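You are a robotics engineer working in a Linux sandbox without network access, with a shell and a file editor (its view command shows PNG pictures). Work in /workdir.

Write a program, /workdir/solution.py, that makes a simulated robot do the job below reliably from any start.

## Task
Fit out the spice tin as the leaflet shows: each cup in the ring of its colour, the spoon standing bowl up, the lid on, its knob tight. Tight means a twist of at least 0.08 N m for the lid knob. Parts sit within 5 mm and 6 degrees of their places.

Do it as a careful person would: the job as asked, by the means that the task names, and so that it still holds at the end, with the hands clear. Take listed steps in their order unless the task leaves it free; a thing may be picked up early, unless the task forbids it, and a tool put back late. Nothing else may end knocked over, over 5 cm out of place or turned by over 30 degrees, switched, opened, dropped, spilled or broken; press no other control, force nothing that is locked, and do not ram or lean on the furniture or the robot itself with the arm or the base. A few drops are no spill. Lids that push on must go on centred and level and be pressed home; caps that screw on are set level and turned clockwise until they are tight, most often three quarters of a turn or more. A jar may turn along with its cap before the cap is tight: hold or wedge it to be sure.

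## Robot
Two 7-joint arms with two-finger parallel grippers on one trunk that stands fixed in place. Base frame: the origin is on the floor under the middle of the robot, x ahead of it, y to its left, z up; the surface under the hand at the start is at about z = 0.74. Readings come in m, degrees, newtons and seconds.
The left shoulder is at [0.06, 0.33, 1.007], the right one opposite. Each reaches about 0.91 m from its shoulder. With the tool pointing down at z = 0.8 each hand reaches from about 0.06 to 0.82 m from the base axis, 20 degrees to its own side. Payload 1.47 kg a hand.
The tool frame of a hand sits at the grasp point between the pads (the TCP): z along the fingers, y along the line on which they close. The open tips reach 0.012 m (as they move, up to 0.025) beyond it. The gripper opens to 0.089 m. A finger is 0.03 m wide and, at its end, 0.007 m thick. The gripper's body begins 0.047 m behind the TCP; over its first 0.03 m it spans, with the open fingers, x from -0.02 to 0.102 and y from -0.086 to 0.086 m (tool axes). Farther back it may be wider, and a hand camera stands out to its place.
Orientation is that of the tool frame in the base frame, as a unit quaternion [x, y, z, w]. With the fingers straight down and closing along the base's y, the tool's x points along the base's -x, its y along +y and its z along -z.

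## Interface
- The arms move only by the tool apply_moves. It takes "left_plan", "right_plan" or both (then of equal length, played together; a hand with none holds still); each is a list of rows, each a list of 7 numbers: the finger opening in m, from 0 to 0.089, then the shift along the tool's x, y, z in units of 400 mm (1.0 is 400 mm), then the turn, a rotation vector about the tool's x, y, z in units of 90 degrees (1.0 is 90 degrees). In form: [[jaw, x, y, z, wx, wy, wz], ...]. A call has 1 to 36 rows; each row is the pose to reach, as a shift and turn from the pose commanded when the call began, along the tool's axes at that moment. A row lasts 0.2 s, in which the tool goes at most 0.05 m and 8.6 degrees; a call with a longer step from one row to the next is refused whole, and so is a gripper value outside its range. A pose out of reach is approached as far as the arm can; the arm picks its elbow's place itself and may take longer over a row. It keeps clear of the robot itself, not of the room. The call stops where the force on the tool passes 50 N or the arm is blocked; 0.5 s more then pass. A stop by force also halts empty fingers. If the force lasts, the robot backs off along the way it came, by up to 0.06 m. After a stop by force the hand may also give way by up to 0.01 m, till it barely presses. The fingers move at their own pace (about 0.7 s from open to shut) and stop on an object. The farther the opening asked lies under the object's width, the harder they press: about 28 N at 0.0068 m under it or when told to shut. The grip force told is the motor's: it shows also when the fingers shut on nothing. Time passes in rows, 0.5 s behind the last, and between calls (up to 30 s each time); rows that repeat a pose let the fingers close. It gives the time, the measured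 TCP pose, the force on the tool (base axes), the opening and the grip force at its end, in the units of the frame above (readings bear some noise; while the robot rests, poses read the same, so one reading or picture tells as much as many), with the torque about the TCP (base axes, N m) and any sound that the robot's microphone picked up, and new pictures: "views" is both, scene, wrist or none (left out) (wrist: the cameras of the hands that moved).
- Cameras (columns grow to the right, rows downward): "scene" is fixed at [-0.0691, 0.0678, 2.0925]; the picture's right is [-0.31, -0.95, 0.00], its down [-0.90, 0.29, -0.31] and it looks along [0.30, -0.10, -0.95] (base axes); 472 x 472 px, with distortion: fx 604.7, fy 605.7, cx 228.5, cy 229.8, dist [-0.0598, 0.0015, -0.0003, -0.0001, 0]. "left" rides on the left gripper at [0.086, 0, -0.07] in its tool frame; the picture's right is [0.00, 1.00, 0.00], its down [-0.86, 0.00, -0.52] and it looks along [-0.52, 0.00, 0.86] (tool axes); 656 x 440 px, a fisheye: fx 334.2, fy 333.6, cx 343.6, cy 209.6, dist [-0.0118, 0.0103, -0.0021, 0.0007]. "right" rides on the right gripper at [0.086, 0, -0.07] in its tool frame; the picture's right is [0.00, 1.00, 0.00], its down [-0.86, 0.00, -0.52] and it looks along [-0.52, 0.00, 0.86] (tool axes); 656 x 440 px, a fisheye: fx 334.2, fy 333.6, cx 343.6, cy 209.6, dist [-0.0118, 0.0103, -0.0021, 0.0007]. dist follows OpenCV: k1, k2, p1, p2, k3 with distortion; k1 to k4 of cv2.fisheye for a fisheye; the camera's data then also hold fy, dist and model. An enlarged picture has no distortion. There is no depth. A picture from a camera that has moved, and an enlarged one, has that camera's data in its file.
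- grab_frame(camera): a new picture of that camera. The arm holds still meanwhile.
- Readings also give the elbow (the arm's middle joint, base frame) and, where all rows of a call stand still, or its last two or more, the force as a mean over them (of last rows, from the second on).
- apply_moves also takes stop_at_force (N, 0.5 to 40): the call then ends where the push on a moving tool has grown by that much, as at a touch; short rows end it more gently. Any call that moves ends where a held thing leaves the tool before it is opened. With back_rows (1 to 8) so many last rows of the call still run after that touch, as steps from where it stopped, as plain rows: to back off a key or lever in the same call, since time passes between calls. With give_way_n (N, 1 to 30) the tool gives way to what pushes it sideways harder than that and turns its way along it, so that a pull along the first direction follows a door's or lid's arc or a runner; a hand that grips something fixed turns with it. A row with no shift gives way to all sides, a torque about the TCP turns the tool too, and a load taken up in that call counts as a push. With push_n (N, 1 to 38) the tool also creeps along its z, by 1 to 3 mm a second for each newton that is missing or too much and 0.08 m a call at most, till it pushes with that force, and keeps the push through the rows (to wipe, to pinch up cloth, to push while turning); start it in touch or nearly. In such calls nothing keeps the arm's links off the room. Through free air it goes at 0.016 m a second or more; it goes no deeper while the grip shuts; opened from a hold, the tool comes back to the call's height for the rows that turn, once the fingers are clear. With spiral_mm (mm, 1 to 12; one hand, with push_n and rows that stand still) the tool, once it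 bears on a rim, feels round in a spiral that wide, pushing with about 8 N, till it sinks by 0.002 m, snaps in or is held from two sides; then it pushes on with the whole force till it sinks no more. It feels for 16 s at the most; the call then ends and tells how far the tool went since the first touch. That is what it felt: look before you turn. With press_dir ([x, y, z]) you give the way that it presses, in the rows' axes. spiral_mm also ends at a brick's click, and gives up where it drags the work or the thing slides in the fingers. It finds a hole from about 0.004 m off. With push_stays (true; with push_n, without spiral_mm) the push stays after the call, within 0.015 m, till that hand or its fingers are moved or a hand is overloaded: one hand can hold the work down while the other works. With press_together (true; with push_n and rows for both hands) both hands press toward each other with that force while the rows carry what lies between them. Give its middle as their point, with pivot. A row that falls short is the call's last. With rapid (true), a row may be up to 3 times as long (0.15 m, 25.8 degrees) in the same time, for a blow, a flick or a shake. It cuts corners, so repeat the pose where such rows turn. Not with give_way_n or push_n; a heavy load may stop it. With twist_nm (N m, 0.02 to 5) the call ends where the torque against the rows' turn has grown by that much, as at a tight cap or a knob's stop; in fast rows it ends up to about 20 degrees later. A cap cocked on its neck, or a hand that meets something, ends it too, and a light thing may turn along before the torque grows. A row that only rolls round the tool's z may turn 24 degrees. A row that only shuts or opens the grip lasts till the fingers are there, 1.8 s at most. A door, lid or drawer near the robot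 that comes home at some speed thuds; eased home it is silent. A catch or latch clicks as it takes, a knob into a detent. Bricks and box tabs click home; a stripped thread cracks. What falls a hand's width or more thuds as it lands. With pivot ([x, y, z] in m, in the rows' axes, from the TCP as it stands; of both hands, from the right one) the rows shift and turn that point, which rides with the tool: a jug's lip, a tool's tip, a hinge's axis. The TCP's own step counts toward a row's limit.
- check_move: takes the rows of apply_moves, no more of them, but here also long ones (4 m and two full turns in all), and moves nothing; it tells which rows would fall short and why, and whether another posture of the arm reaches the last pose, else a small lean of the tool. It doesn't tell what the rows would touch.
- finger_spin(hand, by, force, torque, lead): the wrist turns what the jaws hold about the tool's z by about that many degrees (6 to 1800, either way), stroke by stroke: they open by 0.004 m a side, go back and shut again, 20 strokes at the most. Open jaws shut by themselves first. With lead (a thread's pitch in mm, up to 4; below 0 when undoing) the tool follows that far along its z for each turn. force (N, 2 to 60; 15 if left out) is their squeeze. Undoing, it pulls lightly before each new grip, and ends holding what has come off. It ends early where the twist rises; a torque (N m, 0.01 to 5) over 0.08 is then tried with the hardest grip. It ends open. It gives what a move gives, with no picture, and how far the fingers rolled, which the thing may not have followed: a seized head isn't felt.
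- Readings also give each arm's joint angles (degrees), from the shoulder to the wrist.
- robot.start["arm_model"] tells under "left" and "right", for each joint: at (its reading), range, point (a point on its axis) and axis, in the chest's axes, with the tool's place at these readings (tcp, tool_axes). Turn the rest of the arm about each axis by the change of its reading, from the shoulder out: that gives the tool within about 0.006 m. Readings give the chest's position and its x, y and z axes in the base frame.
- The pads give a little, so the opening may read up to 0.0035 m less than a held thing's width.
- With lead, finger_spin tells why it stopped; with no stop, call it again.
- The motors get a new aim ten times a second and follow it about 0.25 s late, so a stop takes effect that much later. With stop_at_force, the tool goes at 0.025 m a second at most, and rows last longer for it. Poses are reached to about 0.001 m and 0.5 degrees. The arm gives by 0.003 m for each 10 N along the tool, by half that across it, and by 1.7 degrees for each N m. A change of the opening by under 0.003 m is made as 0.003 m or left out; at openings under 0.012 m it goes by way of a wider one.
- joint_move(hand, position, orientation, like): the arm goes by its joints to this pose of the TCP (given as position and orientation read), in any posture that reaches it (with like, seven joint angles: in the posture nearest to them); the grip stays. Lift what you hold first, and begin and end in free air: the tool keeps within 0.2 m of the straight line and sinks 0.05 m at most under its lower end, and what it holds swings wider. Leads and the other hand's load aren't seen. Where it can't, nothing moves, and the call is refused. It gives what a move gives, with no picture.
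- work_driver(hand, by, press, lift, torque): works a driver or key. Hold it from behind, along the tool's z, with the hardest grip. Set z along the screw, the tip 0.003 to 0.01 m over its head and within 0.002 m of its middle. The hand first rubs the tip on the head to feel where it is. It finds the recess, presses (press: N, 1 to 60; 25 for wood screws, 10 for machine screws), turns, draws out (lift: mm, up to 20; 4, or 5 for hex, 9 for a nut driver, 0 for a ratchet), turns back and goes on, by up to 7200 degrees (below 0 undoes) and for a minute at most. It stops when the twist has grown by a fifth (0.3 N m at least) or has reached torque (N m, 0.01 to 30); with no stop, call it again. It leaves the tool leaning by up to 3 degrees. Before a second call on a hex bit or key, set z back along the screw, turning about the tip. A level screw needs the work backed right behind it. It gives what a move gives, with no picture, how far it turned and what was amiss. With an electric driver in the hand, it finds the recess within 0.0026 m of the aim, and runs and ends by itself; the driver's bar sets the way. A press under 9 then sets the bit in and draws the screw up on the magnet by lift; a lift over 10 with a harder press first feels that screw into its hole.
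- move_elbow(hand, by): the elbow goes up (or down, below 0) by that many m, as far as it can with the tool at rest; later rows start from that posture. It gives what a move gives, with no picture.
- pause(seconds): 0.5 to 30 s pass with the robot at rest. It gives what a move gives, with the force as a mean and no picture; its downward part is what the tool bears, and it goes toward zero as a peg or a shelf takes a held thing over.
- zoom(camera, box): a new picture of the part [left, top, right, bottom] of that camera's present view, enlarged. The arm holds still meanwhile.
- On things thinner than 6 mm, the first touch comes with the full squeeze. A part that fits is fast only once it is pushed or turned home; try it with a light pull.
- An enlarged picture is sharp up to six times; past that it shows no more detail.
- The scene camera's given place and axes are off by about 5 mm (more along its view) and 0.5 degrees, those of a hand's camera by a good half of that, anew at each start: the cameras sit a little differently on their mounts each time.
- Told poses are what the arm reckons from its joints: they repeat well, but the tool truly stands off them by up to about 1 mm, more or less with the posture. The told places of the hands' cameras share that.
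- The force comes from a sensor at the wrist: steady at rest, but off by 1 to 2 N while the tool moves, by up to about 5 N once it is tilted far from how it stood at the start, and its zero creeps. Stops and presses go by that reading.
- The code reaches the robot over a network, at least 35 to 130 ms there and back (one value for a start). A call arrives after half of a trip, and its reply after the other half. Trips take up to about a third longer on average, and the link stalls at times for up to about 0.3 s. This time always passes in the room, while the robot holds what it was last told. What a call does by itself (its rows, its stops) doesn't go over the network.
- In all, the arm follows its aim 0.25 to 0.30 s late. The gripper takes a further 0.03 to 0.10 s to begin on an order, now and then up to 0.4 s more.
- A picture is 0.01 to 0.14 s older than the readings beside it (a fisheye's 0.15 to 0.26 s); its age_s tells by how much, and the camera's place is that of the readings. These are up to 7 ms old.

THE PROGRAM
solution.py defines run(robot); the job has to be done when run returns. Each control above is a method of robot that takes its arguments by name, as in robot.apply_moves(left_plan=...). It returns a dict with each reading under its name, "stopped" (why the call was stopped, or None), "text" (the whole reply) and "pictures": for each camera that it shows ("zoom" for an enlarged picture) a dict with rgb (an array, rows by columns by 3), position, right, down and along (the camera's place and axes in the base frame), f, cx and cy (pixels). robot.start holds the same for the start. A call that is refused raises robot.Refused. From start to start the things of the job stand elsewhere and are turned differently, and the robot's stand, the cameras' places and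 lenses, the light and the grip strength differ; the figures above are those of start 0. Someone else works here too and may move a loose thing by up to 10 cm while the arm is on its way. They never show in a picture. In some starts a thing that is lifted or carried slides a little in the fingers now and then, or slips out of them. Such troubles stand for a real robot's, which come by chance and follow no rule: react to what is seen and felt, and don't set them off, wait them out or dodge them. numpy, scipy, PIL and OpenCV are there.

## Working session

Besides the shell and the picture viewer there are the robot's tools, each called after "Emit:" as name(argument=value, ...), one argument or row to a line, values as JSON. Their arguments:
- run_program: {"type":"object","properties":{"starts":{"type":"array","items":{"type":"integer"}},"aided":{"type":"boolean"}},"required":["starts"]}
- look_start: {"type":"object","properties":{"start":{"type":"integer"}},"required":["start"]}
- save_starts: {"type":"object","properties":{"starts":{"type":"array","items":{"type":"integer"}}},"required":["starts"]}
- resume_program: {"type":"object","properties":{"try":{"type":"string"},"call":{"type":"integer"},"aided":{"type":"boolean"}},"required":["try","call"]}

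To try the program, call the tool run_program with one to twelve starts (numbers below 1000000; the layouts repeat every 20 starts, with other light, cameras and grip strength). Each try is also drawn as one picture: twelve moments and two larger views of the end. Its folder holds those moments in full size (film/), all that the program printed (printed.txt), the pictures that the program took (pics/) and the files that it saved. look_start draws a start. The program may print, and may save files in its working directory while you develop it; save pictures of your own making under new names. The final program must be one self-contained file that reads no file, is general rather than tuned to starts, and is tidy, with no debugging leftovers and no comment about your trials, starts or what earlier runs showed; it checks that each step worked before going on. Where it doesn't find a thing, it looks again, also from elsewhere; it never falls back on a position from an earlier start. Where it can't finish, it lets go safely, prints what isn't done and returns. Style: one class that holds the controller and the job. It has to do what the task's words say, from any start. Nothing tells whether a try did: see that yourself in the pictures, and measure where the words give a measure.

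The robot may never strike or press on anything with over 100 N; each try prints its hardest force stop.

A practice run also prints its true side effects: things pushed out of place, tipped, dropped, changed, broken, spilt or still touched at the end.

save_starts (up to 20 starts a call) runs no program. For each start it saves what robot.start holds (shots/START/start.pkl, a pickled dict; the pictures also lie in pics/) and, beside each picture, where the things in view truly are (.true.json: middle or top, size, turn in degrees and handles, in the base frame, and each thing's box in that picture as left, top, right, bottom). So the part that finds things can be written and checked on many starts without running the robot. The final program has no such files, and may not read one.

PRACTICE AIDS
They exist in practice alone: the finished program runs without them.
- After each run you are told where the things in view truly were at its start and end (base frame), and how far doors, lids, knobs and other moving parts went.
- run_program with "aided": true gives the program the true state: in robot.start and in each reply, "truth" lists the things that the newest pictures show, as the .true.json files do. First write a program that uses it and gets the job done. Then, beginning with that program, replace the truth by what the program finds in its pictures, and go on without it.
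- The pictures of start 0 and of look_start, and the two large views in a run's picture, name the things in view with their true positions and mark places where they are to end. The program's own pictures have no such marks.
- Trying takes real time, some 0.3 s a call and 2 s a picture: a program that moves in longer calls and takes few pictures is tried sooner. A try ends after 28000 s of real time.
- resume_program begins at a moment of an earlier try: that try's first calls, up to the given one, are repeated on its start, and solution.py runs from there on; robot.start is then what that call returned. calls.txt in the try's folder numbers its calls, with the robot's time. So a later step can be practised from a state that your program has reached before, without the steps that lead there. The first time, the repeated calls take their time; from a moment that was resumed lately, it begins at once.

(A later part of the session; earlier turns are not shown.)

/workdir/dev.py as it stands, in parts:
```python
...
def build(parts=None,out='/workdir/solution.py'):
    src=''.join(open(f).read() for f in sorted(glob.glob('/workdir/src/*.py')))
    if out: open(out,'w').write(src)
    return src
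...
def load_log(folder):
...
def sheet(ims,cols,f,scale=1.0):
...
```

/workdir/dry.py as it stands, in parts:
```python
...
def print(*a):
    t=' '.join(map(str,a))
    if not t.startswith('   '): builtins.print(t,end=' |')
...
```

```bash
cd /workdir && cat src/g_job.py; cat mk.py logger.py dev.py
```

```text
    # ------------------------------------------------------------------ the job

    def survey(self):
        """Looks over the whole table with both hands and finds all that is still to be used."""
        views = []
        for hand in SIDE:
            here = self.pose(hand)[0]
            self.rise(hand, self.cruise(hand))
            if not self.calibrated:
                self.reach(hand, [min(here[0], 0.45), here[1], max(here[2], PARKING[2])], slack=0.02, rest=0)
        for hand in SIDE:
            own = []
            for place in SURVEY * [1, SIDE[hand], 1]:
                self.travel(hand, place, tool_pose(90 * SIDE[hand]), OPEN, 0.02)
                own.append(self.picture(hand))
            if hand not in self.calibrated and self.calibrate(own) > 0.6:
                self.calibrated.add(hand)
            views += own
        self.take_stock(views)

    def take_stock(self, views):
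        known, self.things = self.things, {}

        def best(name, shape, radii, height, count):
            fits = [self.fit(guess, views) for guess in self.candidates(name, shape, views, radii, height, count)]
            thing = max(fits, key=lambda fit: fit.score, default=None)
            if thing and thing.score > shape.sure:
                self.things[name] = thing

        if "lid" in self.placed:
            self.things = {name: known[name] for name in ["tin", *self.placed]}
        else:
            best("tin", TIN, [0.0953], 0.061, 3)
            best("lid", LID, [0.079, 0.0975], 0.0135, 3)
        if "tin" in self.things and "lid" not in self.placed:
            shift = self.things["tin"].position - known.get("tin", self.things["tin"]).position
            for name in self.placed:
                self.things[name] = known[name]
                known[name].position = known[name].position + shift
        if "frame" not in self.placed:
            frame = self.find_frame(views)
            if frame.score > FRAME.sure:
                self.things["frame"] = frame
        self.find_cups(views, [colour for colour in RINGS if colour not in self.placed])
        best("knob", KNOB, [0.0157], 0.025, 6)
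        best("holder", HOLDER, [0.012, 0.004], 0.014, 15)
        if "holder" in self.things and "spoon" not in self.placed:
            self.things["spoon"] = thing_at("spoon", SPOON, self.things["holder"].position)
        if not known and "tin" in self.things:
            self.board_middle = self.things["tin"].position - [0.05, 0, 0]

    def need(self, *names):
        for name in names:
            if name not in self.things:
                raise Trouble(f"{name} is not found")
        return self.things[names[0]]

    def confirm(self, thing, views, free=SLIDES, reaches=(6, 4, 2.5, 1.5, 1.5)):
        """Fits a thing where it is believed to be."""
        found = self.fit(thing, views, free, reaches)
        self.debug(found, thing)
        if found.score < thing.part.sure or found.seen < 0.12:
            raise Trouble(f"{thing.name} is not where it was")
        return found

    def debug(self, found, thing):
        print("   fit", found.name, f"{self.state['clock']:.0f}s", ((found.position - thing.position) * 1000).round(1),
              f"tilt {tilt_of(found.rotation):.1f} score {found.score:.2f} seen {found.seen:.2f}")

    def follow_frame(self, view):
        """Measures the frame in the tin anew, with the cups that stand in it."""
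        cups = [colour for colour in RINGS if colour in self.placed]
        frame = self.things["frame"]
        rims = [circle(0.0242, CUP.height, 32, centre=RINGS[colour][:2], kind=BRIGHT_LINE) for colour in cups]
        filled = part(FRAME.radius, FRAME.height, [FRAME.rows, *rims], sure=FRAME.sure)
        found = self.confirm(thing_at("frame", filled, frame.position, frame.rotation), [view], TURNS)
        frame.position, frame.rotation = found.position, found.rotation
        for colour in cups:
            self.things[colour].position = frame.position + frame.rotation @ RINGS[colour]
        return frame

    def put_frame(self):
        frame, tin = self.need("frame", "tin"), self.things["tin"]
        goal = thing_at("frame", FRAME, tin.position + IN_TIN * UP)
        way = self.choose([self.option(hand, frame, frame.rotation @ tool_pose(yaw), yaw=yaw, frame=frame.rotation,
                                       cost=self.strain(hand, goal.position, tool_pose(yaw)))
                           for hand in SIDE for yaw in range(0, 360, 60)])
        hand = way.hand
        self.take("frame", way, lambda _: self.confirm(self.things["frame"], [self.picture(hand)], TURNS))
        self.rise(hand, self.cruise(hand))
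        self.travel(hand, [*tin.position[:2], self.cruise(hand)], tool_pose(way.yaw), slack=0.003)
        self.check_grip()
        view = self.picture(hand)
        self.note_in_hand(self.confirm(self.things["frame"], [view], ANY))
        tin = self.things["tin"] = self.confirm(tin, [view])
        yaw = yaw_and_lean(self.pose(hand)[1])[0] - bearing(self.things["frame"].rotation[:, 0])
        short = self.lower(tin.position + IN_TIN * UP, yaw, TIN.height + 0.004)
        print("   frame short", short)
        if short > 0.003:
            raise Trouble("it doesn't go down into the tin")
        self.release(0.085)
        self.rise(hand, BOARD + 0.13)
        self.things["frame"].position[2] = BOARD + IN_TIN
        self.things["frame"].rotation = turn(UP, bearing(self.things["frame"].rotation[:, 0]))
        self.reach(hand, self.pose(hand)[0], slack=0.01)
        self.follow_frame(self.picture(hand))

    def look_at_cup(self, colour, hand):
        view = self.picture(hand)
        cup = self.things[colour]
        if tilt_of(cup.rotation) < 7 and abs(cup.position[2] - BOARD) < 0.004:
            rim = cup.position + CUP.height * cup.rotation[:, 2]
            cup = self.confirm(thing_at(colour, CUP, [*rim[:2], BOARD]), [view])
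        else:
            cup = self.confirm(cup, [view], TIPS)
        misfits = self.band_misfits(cup, [view])
        print("   hue", colour, misfits.round(1))
        if misfits[list(RINGS).index(colour)] > misfits.min() + 3:
            raise Trouble("another cup stands in its place")
        return cup

    def ways_to_cup(self, colour):
        """The grips on a cup, each with the yaw at which the fingers then fit between the ring's neighbours."""
        cup, frame = self.need(colour, "frame"), self.things["frame"]
        outward = frame.rotation @ RINGS[colour]
        ring = frame.position + outward + 0.05 * UP
        ends = ([(bearing(outward), 0.006), (bearing(-outward), -0.006)] if RINGS[colour].any()
                else [(yaw, 0.0) for yaw in range(0, 360, 30)])
        leaning = tilt_of(cup.rotation) > 7
        for hand in SIDE:
            cost, yaw, aside = min((self.strain(hand, ring, tool_pose(yaw)), yaw, aside) for yaw, aside in ends)
            relay = cost > 8
            cost = min(cost, 8) + 0.3 * (np.linalg.norm(self.pose(hand)[0] - PARKING * [1, SIDE[hand], 1]) < 0.05)
            for turned in range(0, 360, 15):
                matched = tool_pose(turned, lean_of(cup.rotation[:, 2]) * leaning)
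                for pitch in (0, -10, 10, -20, 20) if leaning else (0,):
                    rotation = matched @ turn([0, 1, 0], pitch)
                    if pitch == 0 or tilt_of(rotation) < tilt_of(matched) - 0.8 * abs(pitch):
                        extra = 5 * bool(pitch) + abs(wrap(turned - yaw)) / 400
                        yield self.option(hand, cup, rotation, cost + extra, 0.0 if pitch else aside,
                                          yaw=yaw, relay=relay or bool(pitch))

    def put_cup(self, colour):
        for _ in range(3):
            way = self.choose(self.ways_to_cup(colour))
            hand = way.hand
            print("  way", colour, hand, round(way.cost, 1), round(yaw_and_lean(way.rotation)[0]), round(way.yaw), way.relay)
            self.take(colour, way, partial(self.look_at_cup, colour))
            self.rise(hand, self.cruise(hand))
            self.reach(hand, self.pose(hand)[0], slack=0.01)
            self.note_in_hand(self.confirm(self.things[colour], [self.picture(hand)], TIPS))
            if not way.relay and tilt_of(self.held.rotation) < 6:
                break
            self.set_down()
        else:
            raise Trouble("it doesn't sit straight in the fingers")
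        frame = self.things["frame"]
        position, rotation = self.tool_for(frame.position + frame.rotation @ RINGS[colour], way.yaw)
        self.travel(hand, [*position[:2], self.cruise(hand)], rotation, slack=0.003)
        self.check_grip()
        view = self.picture(hand)
        self.note_in_hand(self.confirm(self.things[colour], [view], TIPS))
        frame = self.follow_frame(view)
        print("   held", (self.held.offset * 1000).round(1), np.degrees(self.held.rotation[:2, 2]).round(1))
        ring = frame.position + frame.rotation @ RINGS[colour]
        short = self.lower(ring, way.yaw, CUP.height + 0.006)
        print("   cup short", round(short, 4), self.state[hand + "_ft_force"])
        if short > 0.003:
            raise Trouble("it doesn't go down into its ring")
        self.release(0.055)
        self.reach(hand, [*self.pose(hand)[0][:2], BOARD + 0.13], jaw=GRIPS[colour].opening, slack=0.006, rest=2)
        view = self.picture(hand)
        self.things[colour] = self.confirm(thing_at(colour, CUP, ring), [view])
        if apart(self.things[colour].position, ring) > 0.004:
            raise Trouble("it doesn't stand in its ring")

    def look_down(self, hand, point, yaw, jaw, radius):
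        """An enlarged view of a point from almost straight above it."""
        rotation = tool_pose(yaw)
        self.travel(hand, [*(point - 0.06 * rotation[:, 0])[:2], BOARD + 0.12], rotation, jaw, 0.004)
        return self.picture(hand, point, radius)

    def put_spoon(self):
        spoon, frame = self.need("spoon", "holder"), self.things["frame"]
        socket = frame.position + frame.rotation @ SOCKET
        inward = -frame.rotation @ SOCKET
        way = self.choose([self.option(hand, spoon, tool_pose(yaw), self.strain(hand, socket, tool_pose(yaw)),
                                       -0.008 * np.sign(tool_pose(yaw)[:, 0] @ inward), yaw=yaw)
                           for hand in SIDE for yaw in (-90, 90)])
        hand, yaw = way.hand, way.yaw
        view = self.look_down(hand, socket + FRAME.height * UP, yaw, OPEN, 0.03)
        socket = self.confirm(thing_at("socket", SOCKET_TOP, socket), [view], reaches=(12, 8, 4, 2, 2)).position
        seen_at = self.follow_frame(self.picture(hand))
        socket = (socket - seen_at.position) @ seen_at.rotation

        def look(_):
            holder = self.things["holder"]
            view = self.picture(hand, holder.position + 0.03 * UP)
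            holder = self.things["holder"] = self.confirm(holder, [view], reaches=(12, 8, 4, 2, 2))
            self.confirm(thing_at("spoon", SPOON, holder.position), [view])
            return thing_at("spoon", SPOON, holder.position)

        self.take("spoon", way, look)
        self.rise(hand, self.cruise(hand))
        position, rotation = self.tool_for(frame.position + frame.rotation @ socket, yaw)
        self.travel(hand, [*position[:2], self.cruise(hand)], rotation)
        self.check_grip()
        self.picture(hand, self.things["spoon"].position + 0.02 * UP)
        frame = self.follow_frame(self.picture(hand))
        foot = frame.position + frame.rotation @ socket
        short = self.lower(foot + 0.0085 * UP, yaw, 0.02, 2.0)
        print("   spoon short", short, self.state[hand + "_ft_force"])
        if short > 0.001:
            raise Trouble("it doesn't go down into its socket")
        self.release(0.012)
        view = self.look_down(hand, foot + 0.03 * UP, yaw, OPEN, 0.04)
        self.things["spoon"] = self.confirm(thing_at("spoon", SPOON, foot), [view], reaches=(12, 8, 4, 2, 2))

    def ways_round(self, thing, goal):
        """The grips on a round thing that is to go to a place, each with the best yaw there."""
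        for hand in SIDE:
            cost, yaw = min((self.strain(hand, goal, tool_pose(yaw)), yaw) for yaw in range(0, 360, 15))
            for turned in range(0, 360, 15):
                yield self.option(hand, thing, tool_pose(turned), cost + abs(wrap(turned - yaw)) / 400, yaw=yaw)

    def put_lid(self):
        lid, tin = self.need("lid", "tin"), self.things["tin"]
        way = self.choose(self.ways_round(lid, tin.position))
        hand, yaw = way.hand, way.yaw
        rotation = tool_pose(yaw)
        self.travel(hand, tin.position + 0.02 * rotation[:, 0] + 0.14 * UP, rotation, OPEN, 0.01)
        view = self.picture(hand)
        tin = self.things["tin"] = self.confirm(tin, [view])
        self.follow_frame(view)
        self.take("lid", way, lambda _: self.confirm(self.things["lid"], [self.picture(hand)]))
        self.rise(hand, self.cruise(hand))
        self.travel(hand, [*tin.position[:2], self.cruise(hand)], rotation)
        self.check_grip()
        view = self.picture(hand)
        self.note_in_hand(self.confirm(self.things["lid"], [view], TIPS))
        self.debug(self.fit(tin, [view]), tin)
        self.follow_frame(view)
        seat = tin.position + LID_SEAT * UP
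        short = self.lower(seat, yaw, 0.018)
        print("   lid short", short, self.state[hand + "_ft_force"])
        if short > 0.003:
            raise Trouble("it doesn't go down over the rim")
        self.roll(hand, 0, 6, push_n=15)
        print("   pressed", self.state[hand + "_position"], self.state[hand + "_ft_force"])
        self.release(GRIPS["lid"].opening)
        self.reach(hand, seat + 0.02 * rotation[:, 0] + 0.11 * UP, jaw=OPEN, slack=0.01, rest=2)
        lid = self.confirm(thing_at("lid", LID, seat), [self.picture(hand)], TIPS)
        if tilt_of(lid.rotation) > 2.5 or abs(lid.position[2] - seat[2]) > 0.005:
            raise Trouble("it doesn't sit home on the tin")
        self.things["lid"] = thing_at("lid", LID, [*lid.position[:2], seat[2]])

    def put_knob(self):
        knob, lid = self.need("knob"), self.things["lid"]
        way = self.choose(self.ways_round(knob, lid.position))
        hand = way.hand
        self.take("knob", way, lambda _: self.confirm(
            self.things["knob"], [self.picture(hand, self.things["knob"].position + 0.02 * UP, 0.04)],
            reaches=(12, 8, 5, 3, 3)))
        self.rise(hand, self.cruise(hand))
        yaw = self.easy_yaw(hand, lid.position) + STROKE / 2
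        self.travel(hand, [*lid.position[:2], self.cruise(hand)], tool_pose(yaw))
        self.check_grip()
        view = self.picture(hand)
        lid = self.things["lid"] = self.confirm(lid, [view])
        knob = self.things["knob"]
        self.debug(self.fit(knob, [self.picture(hand, knob.position + 0.01 * UP, 0.04)], RISES), knob)
        short = self.lower(np.r_[lid.position[:2], BOARD + KNOB_START], yaw, 0.013)
        print("   knob short", short, self.state[hand + "_ft_force"])
        if short > 0.003:
            raise Trouble("it doesn't go down over the stud")
        self.screw_on(hand, yaw)
        self.release(GRIPS["knob"].opening)
        self.reach(hand, [*lid.position[:2], BOARD + 0.15], slack=0.01, rest=2)
        knob = thing_at("knob", KNOB, [*lid.position[:2], BOARD + KNOB_SEAT])
        self.things["knob"] = self.confirm(knob, [self.picture(hand)], RISES)

    def screw_on(self, hand, yaw):
        """Turns the knob down its stud, pushing so that the lid can't turn along, then tightens it."""
        start, turned = self.pose(hand)[0], 0.0

        def regrip():
            self.fingers(hand, 0.045)
            back = (yaw - yaw_and_lean(self.pose(hand)[1])[0] + 30) % 360 - 30
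            self.roll(hand, -back, int(abs(back) / 20) + 1)
            self.reach(hand, start - turned / 360 * PITCH * UP, tool_pose(yaw))
            rest = self.state[hand + "_moment"][2]
            self.fingers(hand, GRIPS["knob"].squeeze)
            self.check_grip()
            return rest

        for _ in range(14):
            self.roll(hand, 0, 3, push_n=10)
            free = self.roll(hand, STROKE, STROKE // 10, push_n=10, twist_nm=0.06)
            turned += (yaw - yaw_and_lean(self.pose(hand)[1])[0] + 30) % 360 - 30
            print("   stroke", round(turned), self.state[hand + "_position"], self.state[hand + "_ft_force"], self.state[hand + "_moment"], self.state["stopped"])
            rest = regrip()
            if not free and turned > 1000:
                break
        else:
            raise Trouble("it doesn't get tight")
        self.roll(hand, 0, 4, push_n=14)
        for _ in range(20):
            self.roll(hand, 3, 2, 2, push_n=14)
            twist = self.state[hand + "_moment"][2] - rest
            print("   twist", round(twist, 3), self.state[hand + "_ft_force"])
            if twist > 0.14:
                return
        if twist < 0.1:
            raise Trouble("it doesn't get tight")

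    def let_go(self):
        """Frees both hands: what is still held is stood on the board."""
        if self.held and self.gap(self.held.hand) > self.held.gap - 0.002:
            self.rise(self.held.hand, self.cruise(self.held.hand))
            self.set_down()
        self.held = None
        for hand in SIDE:
            if self.state[hand + "_gripper_force"] > 5:
                self.fingers(hand, self.gap(hand) + 0.008)
            self.rise(hand, self.cruise(hand))

    def run(self):
        steps = {"frame": self.put_frame, **{colour: partial(self.put_cup, colour) for colour in RINGS},
                 "spoon": self.put_spoon, "lid": self.put_lid, "knob": self.put_knob}
        self.survey()
        for name, step in steps.items():
            for _ in range(3):
                try:
                    step()
                    self.placed.append(name)
                    break
                except (Trouble, self.robot.Refused) as trouble:
                    print(f"TROUBLE {name}: {trouble}", self.state["clock"])
                    self.let_go()
                    self.survey()
            else:
                break
        for hand in SIDE:
            self.park(hand)
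        missing = [name for name in steps if name not in self.placed]
        print("Not done: " + ", ".join(missing) if missing else "The spice tin is fitted out.")


def run(robot):
    SpiceTinJob(robot).run()
"""dev build: logging proxy, prints go to dbg.txt, only troubles are printed"""
import sys
from dev import build
src=build(out=None)+open('/workdir/logger.py').read()+'''
import builtins
_dbg = []
def print(*a):
    if not _dbg: _dbg.append(open('dbg.txt', 'w'))
    t = ' '.join(str(x) for x in a); _dbg[0].write(t + '\\n'); _dbg[0].flush()
    if not t.startswith(' '): builtins.print(t[:150])
def run(robot):
    SpiceTinJob(_Log(robot)).run()
'''
open('/workdir/solution.py','w').write(src)


class _Log:
    def __init__(s, robot):
        import pickle
        s._r = robot; s.start = robot.start; s.Refused = robot.Refused; s._f = open('log.pkl', 'wb'); s._n = 0
        s._put('start', {}, robot.start)
    def _put(s, name, kw, o):
        import pickle
        if isinstance(o, dict) and o.get('pictures'):
            o = dict(o); o['pictures'] = {k: dict(p, rgb=cv2.imencode('.png', p['rgb'])[1]) for k, p in o['pictures'].items()}
        pickle.dump((name, kw, o), s._f); s._f.flush()
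    def __getattr__(s, name):
        def f(**kw):
            try: o = getattr(s._r, name)(**kw)
            except s.Refused as e:
                s._put(name, kw, 'REFUSED ' + str(e)); raise
            s._put(name, kw, o); s._n += 1
            return o
        return f
import sys,pickle,json,glob,time,numpy as np,cv2
np.set_printoptions(precision=2,suppress=True,linewidth=220)
def build(parts=None,out='/workdir/solution.py'):
    src=''.join(open(f).read() for f in sorted(glob.glob('/workdir/src/*.py')))
    if out: open(out,'w').write(src)
    return src
def save(f,im): cv2.imwrite(f,np.clip(im,0,255).astype('u1')[:,:,::-1])
def truth(s):
    T={}
    for c in ['scene','left','right']:
        for t in json.load(open(f'/workdir/shots/{s}/pics/000_{c}.true.json'))['things']: T[t['name']]=t
    return T
class Fake:
    class Refused(Exception): pass
    def __init__(s,start): s.start=start
def start(s): return pickle.load(open(f'/workdir/shots/{s}/start.pkl','rb'))

def load_log(folder):
    out=[]
    with open(folder+'/log.pkl','rb') as f:
        while True:
            try: n,k,o=pickle.load(f)
            except EOFError: break
            if isinstance(o,dict) and o.get('pictures'):
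                for p in o['pictures'].values(): p['rgb']=cv2.imdecode(p['rgb'],1)
            out.append((n,k,o))
    return out

def views_of(folder,Job,calibrate=True,which=None):
    """job with calibrated mounts, and all views of a log (with .truth, .index)"""
    log=load_log(folder); j=Job(Fake(log[0][2])); views=[]
    for i,(n,k,o) in enumerate(log):
        if not isinstance(o,dict): continue
        if n!='check_move': j.state.update(o)
        for c,p in (o.get('pictures') or {}).items():
            h=k.get('camera',c)
            if h=='scene' or (which and not which(i)): continue
            v=j.make_view(h,p); v.truth={t['name']:t for t in o.get('truth',[])}; v.index=i; views.append(v)
    if calibrate:
        for h in('left','right'):
            vs=[v for v in views if v.hand==h and v.gap>0.088 and v.fisheye][:6]
            if vs: j.calibrate(vs)
        for v in views: j.place_camera(v)
    return j,views
def sheet(ims,cols,f,scale=1.0):
    ims=[cv2.resize(np.clip(i,0,255).astype('u1'),None,fx=scale,fy=scale,interpolation=cv2.INTER_AREA if scale<1 else cv2.INTER_CUBIC) for i in ims]
    H=max(i.shape[0] for i in ims); W=max(i.shape[1] for i in ims); rows=-(-len(ims)//cols)
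    out=np.zeros((rows*H,cols*W,3),'u1')
    for k,i in enumerate(ims):
        if i.ndim==2: i=np.dstack([i]*3)
        out[k//cols*H:k//cols*H+i.shape[0],k%cols*W:k%cols*W+i.shape[1]]=i
    save(f,out)

def view_of_pkl(j,f,hand):
    from scipy.spatial.transform import Rotation
    o=pickle.load(open(f,'rb')); p=list(o['pictures'].values())[0]
    if hand+'_position' in o: j.state.update(o)
    else:
        A=np.c_[p['right'],p['down'],p['along']]; R=A@np.array([[0.0, -0.856, -0.517], [1.0, 0.0, 0.0], [0.0, -0.517, 0.856]]).T
        j.state[hand+'_orientation']=Rotation.from_matrix(R).as_quat(); j.state[hand+'_position']=np.array(p['position'])-R@[.086,0,-.0693]; j.state[hand+'_finger_gap']=.0888
    return j.make_view(hand,p)
def overlay(j,v,things,scale=1.0,box=None,gain=1.0,pad=25):
    im=cv2.resize(np.clip(v.rgb*gain,0,255).astype('u1'),None,fx=scale,fy=scale,interpolation=cv2.INTER_CUBIC); allp=[]
    for t,col in zip(things,[(0,255,0),(255,0,255),(0,255,255),(255,255,0)]*9):
        P,_,_=j.outline(v,t)
        if len(P)==0: continue
        px=(j.project(v,P)+.5)*scale-.5; allp.append(px)
        for u in px: cv2.circle(im,tuple(int(round(a*16)) for a in u),14,col,-1,cv2.LINE_AA,4)
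    if box and allp:
        a=np.vstack(allp); c=(a.min(0)+a.max(0))/2; h=(a.max(0)-a.min(0)).max()/2+pad
        im=cv2.warpAffine(im,np.array([[box/2/h,0,(h-c[0])*box/2/h],[0,box/2/h,(h-c[1])*box/2/h]]),(box,box),flags=cv2.INTER_AREA if h>box/2 else cv2.INTER_CUBIC)
    elif box: im=cv2.resize(im,(box,box))
    return im
def job0(Job,s=0):
    st=start(s); j=Job(Fake(st))
    for h in('left','right'): j.calibrate([j.make_view(h,st['pictures'][h])])
    return j
```

```bash
cd /workdir && cat runs/016_start0/dbg.txt | tail -40; grep -n "" runs/016_start0/calls.txt | sed -n 195,250p | cut -c1-200
```

```text
   hue black [11.3  8.8  2.8  9.9  4.2  1.8  5.2]
   fit black 220s [ 0.  -0.1  0. ] tilt 0.0 score 0.67 seen 0.63
   hue black [11.4  8.8  2.8  9.8  4.1  1.7  5.4]
   fit black 225s [ 0.5 -0.7 -1. ] tilt 0.5 score 0.67 seen 0.44
   fit black 227s [-0.3  0.2  0.2] tilt 0.4 score 0.67 seen 0.43
   fit frame 227s [ 0.1 -0.   0. ] tilt 0.0 score 0.65 seen 0.18
   held [-7.2 -0.1 54.4] [0.4 0.2]
   cup short -0.001 [0.7, 0.4, 0.9]
   fit black 236s [-0.6  0.4  0. ] tilt 0.0 score 0.74 seen 0.46
  way green right 1.2 -150 -151 False
   fit green 241s [ 0.  -0.7  0. ] tilt 0.0 score 0.79 seen 0.62
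   hue green [ 8.2  9.   5.4 12.   6.2  5.4  0.6]
   fit green 245s [-0.3 -0.7  0. ] tilt 0.0 score 0.66 seen 0.63
   hue green [ 8.2  9.3  5.8 12.3  6.5  5.6  0.8]
   fit green 250s [ 0.2 -0.4  1.1] tilt 1.4 score 0.66 seen 0.43
   fit green 254s [-0.5  0.8 -1.4] tilt 1.8 score 0.68 seen 0.45
   fit frame 254s [0.3 0.5 0. ] tilt 0.0 score 0.70 seen 0.17
   held [-6.8 -0.5 53.7] [-0.1  0.4]
   cup short 0.0 [0.3, 0.7, 0.9]
   fit green 263s [0.5 0.  0. ] tilt 0.0 score 0.83 seen 0.46
   fit socket 266s [ 0.7 -0.6  0. ] tilt 0.0 score 0.59 seen 1.00
   fit frame 266s [-0.4 -0.3  0. ] tilt 0.0 score 0.61 seen 0.25
   fit holder 268s [ 0.1 -0.5  0. ] tilt 0.0 score 0.65 seen 0.91
   fit spoon 268s [-0.4  0.8  0. ] tilt 0.0 score 0.31 seen 1.45
   fit holder 271s [ 0.2 -0.5  0. ] tilt 0.0 score 0.68 seen 0.93
   fit spoon 271s [-0.6 -4.1  0. ] tilt 0.0 score 0.35 seen 1.45
   fit frame 277s [1.  0.2 0. ] tilt 0.0 score 0.63 seen 0.54
   spoon short 0.0027987501365586143 [0.5, 0.3, 0.1]
TROUBLE spoon: it doesn't go down into its socket 280.7
   fit socket 340s [ 0.5 -1.1  0. ] tilt 0.0 score 0.61 seen 1.00
   fit frame 340s [-0.7 -1.3  0. ] tilt 0.0 score 0.66 seen 0.26
   fit holder 342s [ 0.5 -0.8  0. ] tilt 0.0 score 0.72 seen 0.91
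   fit spoon 342s [-0.2 -0.7  0. ] tilt 0.0 score 0.02 seen 1.45
TROUBLE spoon: spoon is not where it was 342.2
   fit socket 388s [1.  0.2 0. ] tilt 0.0 score 0.62 seen 1.00
   fit frame 388s [ 0.2 -0.2  0. ] tilt 0.0 score 0.58 seen 0.25
   fit holder 390s [ 0.9 -0.8  0. ] tilt 0.0 score 0.70 seen 0.91
   fit spoon 390s [ 0.1 -0.1  0. ] tilt 0.0 score 0.01 seen 1.45
TROUBLE spoon: spoon is not where it was 390.2
Not done: spoon, lid, knob
195:195 278.8 s apply_moves
196:196 280.7 s apply_moves
197:197 282.4 s apply_moves
198:198 282.5 s check_move
199:199 285.3 s apply_moves
200:200 286.5 s apply_moves
201:201 288.1 s apply_moves
202:202 289.7 s apply_moves
203:203 291.1 s apply_moves
204:204 292.3 s apply_moves
205:205 293.1 s apply_moves
206:206 297.3 s apply_moves
207:207 300.3 s apply_moves
208:208 300.3 s grab_frame
209:209 303.2 s apply_moves
210:210 303.2 s grab_frame
211:211 305.7 s apply_moves
212:212 305.7 s grab_frame
213:213 308.3 s apply_moves
214:214 308.4 s grab_frame
215:215 310.8 s apply_moves
216:216 310.9 s grab_frame
217:217 313.1 s apply_moves
218:218 316.1 s apply_moves
219:219 316.1 s grab_frame
220:220 319.0 s apply_moves
221:221 319.0 s grab_frame
222:222 321.5 s apply_moves
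223:223 321.5 s grab_frame
224:224 324.1 s apply_moves
225:225 324.2 s grab_frame
226:226 326.6 s apply_moves
227:227 326.7 s grab_frame
228:228 337.9 s check_move
229:229 340.5 s apply_moves
230:230 340.6 s zoom
231:231 340.7 s grab_frame
232:232 342.2 s apply_moves
233:233 342.3 s zoom
234:234 345.4 s apply_moves
235:235 348.4 s apply_moves
236:236 348.4 s grab_frame
237:237 351.2 s apply_moves
238:238 351.3 s grab_frame
239:239 353.7 s apply_moves
240:240 353.8 s grab_frame
241:241 356.4 s apply_moves
242:242 356.4 s grab_frame
243:243 358.9 s apply_moves
244:244 359.0 s grab_frame
245:245 361.2 s apply_moves
246:246 364.2 s apply_moves
247:247 364.2 s grab_frame
248:248 367.1 s apply_moves
249:249 367.2 s grab_frame
250:250 369.7 s apply_moves
```

```bash
cd /workdir && cat runs/016_start107/dbg.txt | tail -70; ls runs/016_start107 runs/016_start107/pics | head -80; nproc; free -g
```

```text
  way brown right 0.3 -90 -90 False
   fit brown 199s [-0.4 -0.6  0. ] tilt 0.0 score 0.73 seen 0.58
   hue brown [9.4 5.7 3.7 7.  1.  2.1 6. ]
   fit brown 202s [0.4 0.3 0. ] tilt 0.0 score 0.57 seen 0.62
   hue brown [9.4 5.4 4.  6.4 0.6 2.5 6.4]
   fit brown 207s [-0.  -1.2 -0.7] tilt 0.7 score 0.73 seen 0.45
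   fit brown 210s [0.4 0.1 0.2] tilt 1.1 score 0.68 seen 0.43
   fit frame 210s [0.2 0.2 0. ] tilt 0.0 score 0.65 seen 0.52
   held [ 4.9  0.3 54.1] [ 0.7 -0.7]
   cup short -0.0003 [0.6, 0.3, 0.0]
   fit brown 219s [-0.8  1.   0. ] tilt 0.0 score 0.63 seen 0.55
  way black right 0.1 -210 150 False
   fit black 224s [-0.  -0.6  0. ] tilt 0.0 score 0.75 seen 0.58
   hue black [9.8 7.2 4.5 8.5 2.8 1.  5.5]
   fit black 228s [-0.1  0.2  0. ] tilt 0.0 score 0.69 seen 0.62
   hue black [10.6  7.8  5.   8.8  3.4  1.1  6.1]
   fit black 233s [-0.2  0.2  0.3] tilt 0.6 score 0.62 seen 0.41
   fit black 236s [-0.2  0.2 -1.3] tilt 0.5 score 0.62 seen 0.43
   fit frame 236s [0. 0. 0.] tilt 0.0 score 0.63 seen 0.49
   held [ 5.2 -0.2 53.4] [-0.3  0.3]
   cup short -0.0008 [0.2, 0.6, 0.2]
   fit black 244s [ 0.7 -0.2  0. ] tilt 0.0 score 0.70 seen 0.56
  way green right 2.7 -150 -150 False
   fit green 248s [ 0.3 -0.8  0. ] tilt 0.0 score 0.77 seen 0.61
   hue green [ 8.2  9.   5.3 11.9  6.1  5.2  0.6]
   fit green 252s [-0.3 -0.3  0. ] tilt 0.0 score 0.62 seen 0.64
   hue green [ 8.5  9.4  5.4 12.3  6.5  5.5  0.3]
   fit green 257s [-0.3 -0.9 -0.1] tilt 1.3 score 0.67 seen 0.43
   fit green 261s [-0.2  0.5 -0.4] tilt 1.4 score 0.68 seen 0.43
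   fit frame 261s [0.2 0.  0. ] tilt 0.0 score 0.69 seen 0.17
   held [-7.  -0.  53.7] [-0.1 -0.1]
   cup short -0.0004 [0.5, 0.2, 0.5]
   fit green 270s [1.  0.6 0. ] tilt 0.0 score 0.75 seen 0.46
   fit socket 274s [0.4 0.1 0. ] tilt 0.0 score 0.55 seen 1.00
   fit frame 274s [-0.5  0.6  0. ] tilt 0.0 score 0.62 seen 0.24
   fit holder 275s [-0.5 -0.7  0. ] tilt 0.0 score 0.62 seen 0.91
   fit spoon 275s [-0.4  2.2  0. ] tilt 0.0 score 0.37 seen 1.45
   fit holder 278s [0.2 0.1 0. ] tilt 0.0 score 0.50 seen 0.92
   fit spoon 278s [-0.4 -0.1  0. ] tilt 0.0 score 0.37 seen 1.45
   fit frame 285s [ 0.2 -0.7  0. ] tilt 0.0 score 0.56 seen 0.54
   spoon short -0.0039000005419908 [0.2, 0.0, -0.1]
   fit spoon 294s [-0.1 -0.8  0. ] tilt 0.0 score 0.50 seen 1.45
   fit tin 301s [-0.7 -0.3  0. ] tilt 0.0 score 0.69 seen 0.83
   fit frame 301s [ 0.5 -0.1  0. ] tilt 0.0 score 0.59 seen 0.61
   fit lid 304s [-0.1 -1.1  0. ] tilt 0.0 score 0.73 seen 0.84
   fit lid 307s [ 0.  -0.1  0. ] tilt 0.0 score 0.79 seen 0.60
   fit lid 314s [-0.1 -0.1  0.1] tilt 0.2 score 0.77 seen 0.65
   fit tin 314s [0.1 0.2 0. ] tilt 0.0 score 0.30 seen 0.74
   fit frame 314s [-0.4 -0.5  0. ] tilt 0.0 score 0.44 seen 0.52
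   lid short 0.000246167560698618 [0.3, -0.1, 0.3]
   pressed [0.6071, -0.109, 0.841] [-3.7, -1.8, 12.6]
   fit lid 324s [ 1.6  1.1 -0.6] tilt 0.0 score 0.80 seen 0.96
   fit knob 327s [-0.4  0.3  0. ] tilt 0.0 score 0.34 seen 0.79
   fit knob 330s [0.2 0.1 0. ] tilt 0.0 score 0.25 seen 0.82
   fit lid 342s [ 0.  -0.2  0. ] tilt 0.0 score 0.77 seen 0.83
   fit knob 342s [ 0.5  0.2 -0.3] tilt 0.3 score 0.17 seen 0.51
   knob short -0.0004003201153263136 [0.5, 0.3, 0.6]
   stroke 210 [0.6075, -0.1083, 0.8593] [-4.0, -0.4, 9.3] [0.09, 0.01, 0.02] None
   stroke 420 [0.6076, -0.1093, 0.8592] [-4.7, -1.9, 10.2] [-0.08, 0.2, 0.02] None
   stroke 630 [0.6076, -0.109, 0.8582] [-2.0, -0.4, 9.0] [-0.06, 0.22, 0.03] None
   stroke 715 [0.6073, -0.1098, 0.8584] [-0.1, 0.0, 0.4] [0.01, -0.02, 0.01] stopped in row 10 (right hand): the torque grew by the amount asked; the commanded pose is now the measured one
   stroke 925 [0.608, -0.1099, 0.8578] [-3.0, -2.0, 9.1] [-0.05, 0.18, 0.02] None
   stroke 1135 [0.6081, -0.1098, 0.8567] [-3.3, -0.5, 9.3] [-0.03, 0.12, 0.02] None
   stroke 1346 [0.6085, -0.111, 0.8566] [-4.1, -3.5, 11.6] [-0.01, 0.28, 0.01] None
   stroke 1425 [0.6079, -0.1096, 0.8564] [-0.6, -0.5, 0.7] [0.08, 0.02, -0.05] stopped in row 10 (right hand): the torque grew by the amount asked; the commanded pose is now the measured one
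   twist 0.1 [-6.6, -3.6, 13.2]
   twist 0.12 [-4.4, -2.4, 12.1]
   twist 0.15 [-5.6, -2.6, 13.4]
   fit knob 464s [ 2.1 -2.8 -3.5] tilt 0.0 score 0.47 seen 0.81
The spice tin is fitted out.
runs/016_start107:
calls.txt
dbg.txt
film
film.png
log.pkl
pics
printed.txt
solution.py

runs/016_start107/pics:
000_left.json
000_left.png
000_right.json
000_right.png
000_scene.json
000_scene.png
006_left.json
006_left.png
009_left.json
009_left.png
011_left.json
011_left.png
014_left.json
014_left.png
016_left.json
016_left.png
020_right.json
020_right.png
023_right.json
023_right.png
025_right.json
025_right.png
028_right.json
028_right.png
030_right.json
030_right.png
035_left.json
035_left.png
039_left.json
039_left.png
047_left.json
047_left.png
056_left.json
056_left.png
061_right.json
061_right.png
064_right.json
064_right.png
070_right.json
070_right.png
073_right.json
073_right.png
080_right.json
080_right.png
084_right.json
084_right.png
087_right.json
087_right.png
093_right.json
093_right.png
095_right.json
095_right.png
103_right.json
103_right.png
107_left.json
107_left.png
111_left.json
111_left.png
116_left.json
116_left.png
119_left.json
119_left.png
126_left.json
126_left.png
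131_right.json
131_right.png
134_right.json
134_right.png
139_right.json
2
               total        used        free      shared  buff/cache   available
Mem:               3           0           3           0           0           3
Swap:              0           0           0
```

```bash
cd /workdir && cat > t10.py <<'E'
from dev import *
exec(build(out=None))
ims=[]
for run,rng in (('016_start0',range(183,199)),('016_start107',range(183,215))):
    log=load_log('runs/'+run)
    for i in rng:
        n,k,o=log[i]
        if isinstance(o,dict):
            h='right'
            print(run,i,n,{a:b for a,b in k.items() if 'plan' not in a},o.get('right_position'),o.get('right_ft_force'),o.get('right_finger_gap'),str(o.get('stopped'))[:80])
            for t in o.get('truth',[]):
                if 'spoon' in t['name'] and n!='apply_moves': print('      ',{a:b for a,b in t.items() if a!='box'})
E
python3 t10.py
```

```text
016_start0 183 grab_frame {'camera': 'right'} None None None None
       {'name': 'spice spoon', 'centre': [0.361, -0.185, 0.777], 'size': [0.018, 0.006, 0.056], 'yaw': -90.0, 'tilt': 0, 'foot_top_z': [0.749, 0.805]}
016_start0 184 apply_moves {} [0.3616, -0.1761, 0.8592] [0.5, 0.5, 0.2] 0.0256 None
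016_start0 185 zoom {'camera': 'right', 'box': [288, 162, 399, 274]} None None None None
       {'name': 'spice spoon', 'centre': [0.361, -0.185, 0.777], 'size': [0.018, 0.006, 0.056], 'yaw': -90.0, 'tilt': 0, 'foot_top_z': [0.749, 0.805]}
016_start0 186 apply_moves {} [0.3616, -0.1775, 0.8412] [0.3, 0.4, 0.7] 0.0252 None
016_start0 187 apply_moves {'stop_at_force': 4} [0.3612, -0.1768, 0.815] [0.7, 0.5, 0.3] 0.0252 None
016_start0 188 zoom {'camera': 'right', 'box': [275, 203, 413, 342]} None None None None
       {'name': 'spice spoon', 'centre': [0.361, -0.185, 0.777], 'size': [0.018, 0.006, 0.056], 'yaw': -90.0, 'tilt': 0, 'foot_top_z': [0.749, 0.805]}
016_start0 189 apply_moves {} [0.3612, -0.1769, 0.815] [0.4, 0.2, 0.3] 0.004 None
016_start0 190 apply_moves {} [0.3609, -0.1764, 0.84] [0.4, 0.4, 0.1] 0.004 None
016_start0 191 apply_moves {} [0.3603, -0.1766, 0.8902] [0.7, 0.5, 0.3] 0.004 None
016_start0 192 apply_moves {} [0.4191, -0.1178, 0.8892] [0.3, 0.5, 0.4] 0.004 None
016_start0 193 zoom {'camera': 'right', 'box': [278, 194, 409, 325]} None None None None
       {'name': 'spice spoon', 'centre': [0.419, -0.126, 0.852], 'size': [0.018, 0.006, 0.056], 'yaw': -90.0, 'tilt': 0, 'foot_top_z': [0.824, 0.88]}
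016_start0 194 grab_frame {'camera': 'right'} None None None None
       {'name': 'spice spoon', 'centre': [0.419, -0.126, 0.852], 'size': [0.018, 0.006, 0.056], 'yaw': -90.0, 'tilt': 0, 'foot_top_z': [0.824, 0.88]}
016_start0 195 apply_moves {} [0.4175, -0.1172, 0.8462] [0.5, 0.1, 0.1] 0.004 None
016_start0 196 apply_moves {'stop_at_force': 2.0} [0.4179, -0.1173, 0.8293] [0.5, 0.3, 0.1] 0.004 stopped in row 6 (right hand): the force on the tool changed by as much as was a
016_start0 197 apply_moves {} [0.4185, -0.1173, 0.8897] [0.6, 0.5, -0.1] 0.004 None
016_start0 198 check_move {} None None None None
       {'name': 'spice spoon', 'centre': [0.418, -0.125, 0.852], 'size': [0.018, 0.006, 0.056], 'yaw': -90.0, 'tilt': 0, 'foot_top_z': [0.824, 0.88]}
016_start107 183 zoom {'camera': 'right', 'box': [290, 21, 403, 134]} None None None None
       {'name': 'spice spoon', 'centre': [0.511, -0.235, 0.777], 'size': [0.018, 0.006, 0.056], 'yaw': -90.0, 'tilt': 0, 'foot_top_z': [0.749, 0.805]}
016_start107 184 grab_frame {'camera': 'right'} None None None None
       {'name': 'spice spoon', 'centre': [0.511, -0.235, 0.777], 'size': [0.018, 0.006, 0.056], 'yaw': -90.0, 'tilt': 0, 'foot_top_z': [0.749, 0.805]}
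016_start107 185 apply_moves {} [0.5106, -0.2265, 0.8581] [0.0, -0.1, 0.0] 0.0245 None
016_start107 186 zoom {'camera': 'right', 'box': [292, 156, 404, 268]} None None None None
       {'name': 'spice spoon', 'centre': [0.511, -0.235, 0.777], 'size': [0.018, 0.006, 0.056], 'yaw': -90.0, 'tilt': 0, 'foot_top_z': [0.749, 0.805]}
016_start107 187 apply_moves {} [0.5111, -0.2271, 0.8425] [-0.1, -0.3, 0.4] 0.0245 None
016_start107 188 apply_moves {'stop_at_force': 4} [0.5107, -0.227, 0.814] [0.1, 0.2, 0.4] 0.0245 None
016_start107 189 zoom {'camera': 'right', 'box': [279, 197, 418, 336]} None None None None
       {'name': 'spice spoon', 'centre': [0.511, -0.235, 0.777], 'size': [0.018, 0.006, 0.056], 'yaw': -90.0, 'tilt': 0, 'foot_top_z': [0.749, 0.805]}
016_start107 190 apply_moves {} [0.5108, -0.227, 0.8141] [0.0, 0.1, 0.1] 0.004 None
016_start107 191 apply_moves {} [0.5105, -0.2272, 0.8385] [0.1, 0.1, -0.3] 0.004 None
016_start107 192 apply_moves {} [0.5105, -0.2269, 0.8892] [0.1, 0.0, 0.1] 0.004 None
016_start107 193 apply_moves {} [0.569, -0.1677, 0.8896] [0.0, 0.1, 0.2] 0.004 None
016_start107 194 zoom {'camera': 'right', 'box': [282, 186, 414, 318]} None None None None
       {'name': 'spice spoon', 'centre': [0.569, -0.175, 0.853], 'size': [0.018, 0.006, 0.056], 'yaw': -90.0, 'tilt': 0, 'foot_top_z': [0.825, 0.881]}
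016_start107 195 grab_frame {'camera': 'right'} None None None None
       {'name': 'spice spoon', 'centre': [0.569, -0.175, 0.853], 'size': [0.018, 0.006, 0.056], 'yaw': -90.0, 'tilt': 0, 'foot_top_z': [0.825, 0.881]}
016_start107 196 apply_moves {} [0.5692, -0.1685, 0.8453] [0.1, 0.3, 0.0] 0.004 None
016_start107 197 apply_moves {'stop_at_force': 2.0} [0.5698, -0.1684, 0.8217] [0.2, 0.0, -0.1] 0.004 None
016_start107 198 apply_moves {} [0.5698, -0.1684, 0.8217] [0.1, 0.2, 0.3] 0.012 None
016_start107 199 apply_moves {} [0.5694, -0.1683, 0.847] [0.1, 0.1, -0.2] 0.012 None
016_start107 200 apply_moves {} [0.5694, -0.1679, 0.8588] [0.2, 0.0, 0.3] 0.012 None
016_start107 201 apply_moves {} [0.5691, -0.2367, 0.8689] [0.0, 0.3, 0.2] 0.0885 None
016_start107 202 zoom {'camera': 'right', 'box': [265, 0, 430, 164]} None None None None
       {'name': 'spice spoon', 'centre': [0.569, -0.176, 0.78], 'size': [0.018, 0.006, 0.056], 'yaw': -90.0, 'tilt': 0, 'foot_top_z': [0.752, 0.808]}
016_start107 203 check_move {} None None None None
       {'name': 'spice spoon', 'centre': [0.569, -0.176, 0.78], 'size': [0.018, 0.006, 0.056], 'yaw': -90.0, 'tilt': 0, 'foot_top_z': [0.752, 0.808]}
016_start107 204 apply_moves {} [0.6065, -0.142, 0.8865] [0.0, 0.3, 0.3] 0.0885 None
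016_start107 205 apply_moves {} [0.6115, -0.1289, 0.8894] [0.0, -0.2, 0.0] 0.0885 None
016_start107 206 grab_frame {'camera': 'right'} None None None None
       {'name': 'spice spoon', 'centre': [0.569, -0.176, 0.78], 'size': [0.018, 0.006, 0.056], 'yaw': -90.0, 'tilt': 0, 'foot_top_z': [0.752, 0.808]}
016_start107 207 apply_moves {} [0.6059, -0.3539, 0.859] [-0.1, 0.1, 0.1] 0.0253 None
016_start107 208 grab_frame {'camera': 'right'} None None None None
       {'name': 'spice spoon', 'centre': [0.569, -0.176, 0.78], 'size': [0.018, 0.006, 0.056], 'yaw': -90.0, 'tilt': 0, 'foot_top_z': [0.752, 0.808]}
016_start107 209 apply_moves {} [0.6057, -0.355, 0.8006] [0.1, 0.4, 0.1] 0.0253 None
016_start107 210 apply_moves {'stop_at_force': 4} [0.6062, -0.3548, 0.791] [0.1, 0.2, 0.1] 0.0253 None
016_start107 211 grab_frame {'camera': 'right'} None None None None
       {'name': 'spice spoon', 'centre': [0.569, -0.176, 0.78], 'size': [0.018, 0.006, 0.056], 'yaw': -90.0, 'tilt': 0, 'foot_top_z': [0.752, 0.808]}
016_start107 212 apply_moves {} [0.6061, -0.3549, 0.791] [-0.4, -0.2, 0.1] 0.0053 None
016_start107 213 apply_moves {} [0.6054, -0.3547, 0.8161] [0.2, -0.2, -1.4] 0.0053 None
016_start107 214 apply_moves {} [0.6055, -0.3547, 0.8667] [-0.1, 0.0, -1.4] 0.0053 None
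```

```bash
cd /workdir && tail -22 runs/016_start104/dbg.txt; cat > t11.py <<'E'
from dev import *
exec(build(out=None))
ims=[]
for run in ('016_start107','016_start104'):
    log=load_log('runs/'+run)
    for i,(n,k,o) in enumerate(log):
        if i>215 and isinstance(o,dict) and o.get('pictures'):
            p=list(o['pictures'].values())[0]
            t=[t for t in o.get('truth',[]) if 'knob' in t['name']]
            if n=='zoom' or (run=='016_start107' and i>280):
                print(run,i,n,p['rgb'].shape,p['f'],[ (x['centre'],x['size']) for x in t]); ims.append(cv2.resize(p['rgb'],(440,440)) if n=='zoom' else p['rgb'][:,108:548])
sheet(ims[:12],4,'v_knob.png',0.9)
E
python3 t11.py
```

```text
   spoon short -0.003896212405381294 [0.4, -0.3, 0.4]
   fit spoon 429s [-0.2  3.   0. ] tilt 0.0 score 0.30 seen 1.45
   fit tin 438s [-0.2  0.2  0. ] tilt 0.0 score 0.79 seen 0.83
   fit frame 438s [-1.1  0.   0. ] tilt 0.0 score 0.64 seen 0.58
   fit lid 441s [ 0.3 -0.7  0. ] tilt 0.0 score 0.74 seen 0.85
   fit lid 444s [ 0.1 -0.4  0. ] tilt 0.0 score 0.78 seen 0.67
   fit lid 451s [-0.1 -0.  -0. ] tilt 0.9 score 0.82 seen 0.67
   fit tin 451s [ 0.1 -0.   0. ] tilt 0.0 score 0.37 seen 0.78
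   fit frame 451s [0.2 0.2 0. ] tilt 0.0 score 0.47 seen 0.52
   lid short -0.00013450927388303224 [-0.6, 0.5, -0.4]
   pressed [0.4565, -0.0088, 0.8409] [-3.5, -2.7, 12.9]
   fit lid 461s [ 1.3  0.8 -0.2] tilt 0.1 score 0.79 seen 0.97
   fit knob 464s [-1.   0.8  0. ] tilt 0.0 score 0.30 seen 0.79
   fit knob 468s [-0.1  0.3  0. ] tilt 0.0 score 0.20 seen 0.82
TROUBLE knob: knob is not where it was 467.6
   fit knob 517s [-1.1  0.7  0. ] tilt 0.0 score 0.31 seen 0.79
   fit knob 520s [-0.   0.1  0. ] tilt 0.0 score 0.18 seen 0.82
TROUBLE knob: knob is not where it was 520.3
   fit knob 570s [-0.9  0.3  0. ] tilt 0.0 score 0.31 seen 0.79
   fit knob 573s [-0.   0.3  0. ] tilt 0.0 score 0.19 seen 0.82
TROUBLE knob: knob is not where it was 573.4
Not done: knob
016_start107 226 zoom (656, 656, 3) 1452.4 [([0.511, 0.018, 0.763], [0.032, 0.032, 0.028])]
016_start107 229 zoom (656, 656, 3) 925.2 [([0.511, 0.018, 0.763], [0.032, 0.032, 0.028])]
016_start107 236 zoom (656, 656, 3) 1011.3 [([0.607, -0.108, 0.855], [0.032, 0.032, 0.028])]
016_start107 294 grab_frame (440, 656, 3) 334.2 [([0.608, -0.109, 0.829], [0.032, 0.032, 0.028])]
016_start104 300 zoom (656, 656, 3) 1534.3 [([0.361, 0.118, 0.763], [0.032, 0.032, 0.028])]
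016_start104 303 zoom (656, 656, 3) 1773.3 [([0.361, 0.118, 0.763], [0.032, 0.032, 0.028])]
016_start104 306 zoom (656, 656, 3) 1316.9 [([0.361, 0.118, 0.763], [0.032, 0.032, 0.028])]
016_start104 311 zoom (656, 656, 3) 1420.0 [([0.361, 0.118, 0.763], [0.032, 0.032, 0.028])]
016_start104 319 zoom (656, 656, 3) 1041.3 [([0.361, 0.118, 0.763], [0.032, 0.032, 0.028])]
016_start104 343 zoom (656, 656, 3) 1440.9 [([0.361, 0.118, 0.763], [0.032, 0.032, 0.028])]
016_start104 346 zoom (656, 656, 3) 910.9 [([0.361, 0.118, 0.763], [0.032, 0.032, 0.028])]
016_start104 372 zoom (656, 656, 3) 1449.5 [([0.361, 0.118, 0.763], [0.032, 0.032, 0.028])]
016_start104 375 zoom (656, 656, 3) 912.0 [([0.361, 0.118, 0.763], [0.032, 0.032, 0.028])]
016_start104 401 zoom (656, 656, 3) 1448.1 [([0.361, 0.118, 0.763], [0.032, 0.032, 0.028])]
016_start104 404 zoom (656, 656, 3) 916.0 [([0.361, 0.118, 0.763], [0.032, 0.032, 0.028])]
```

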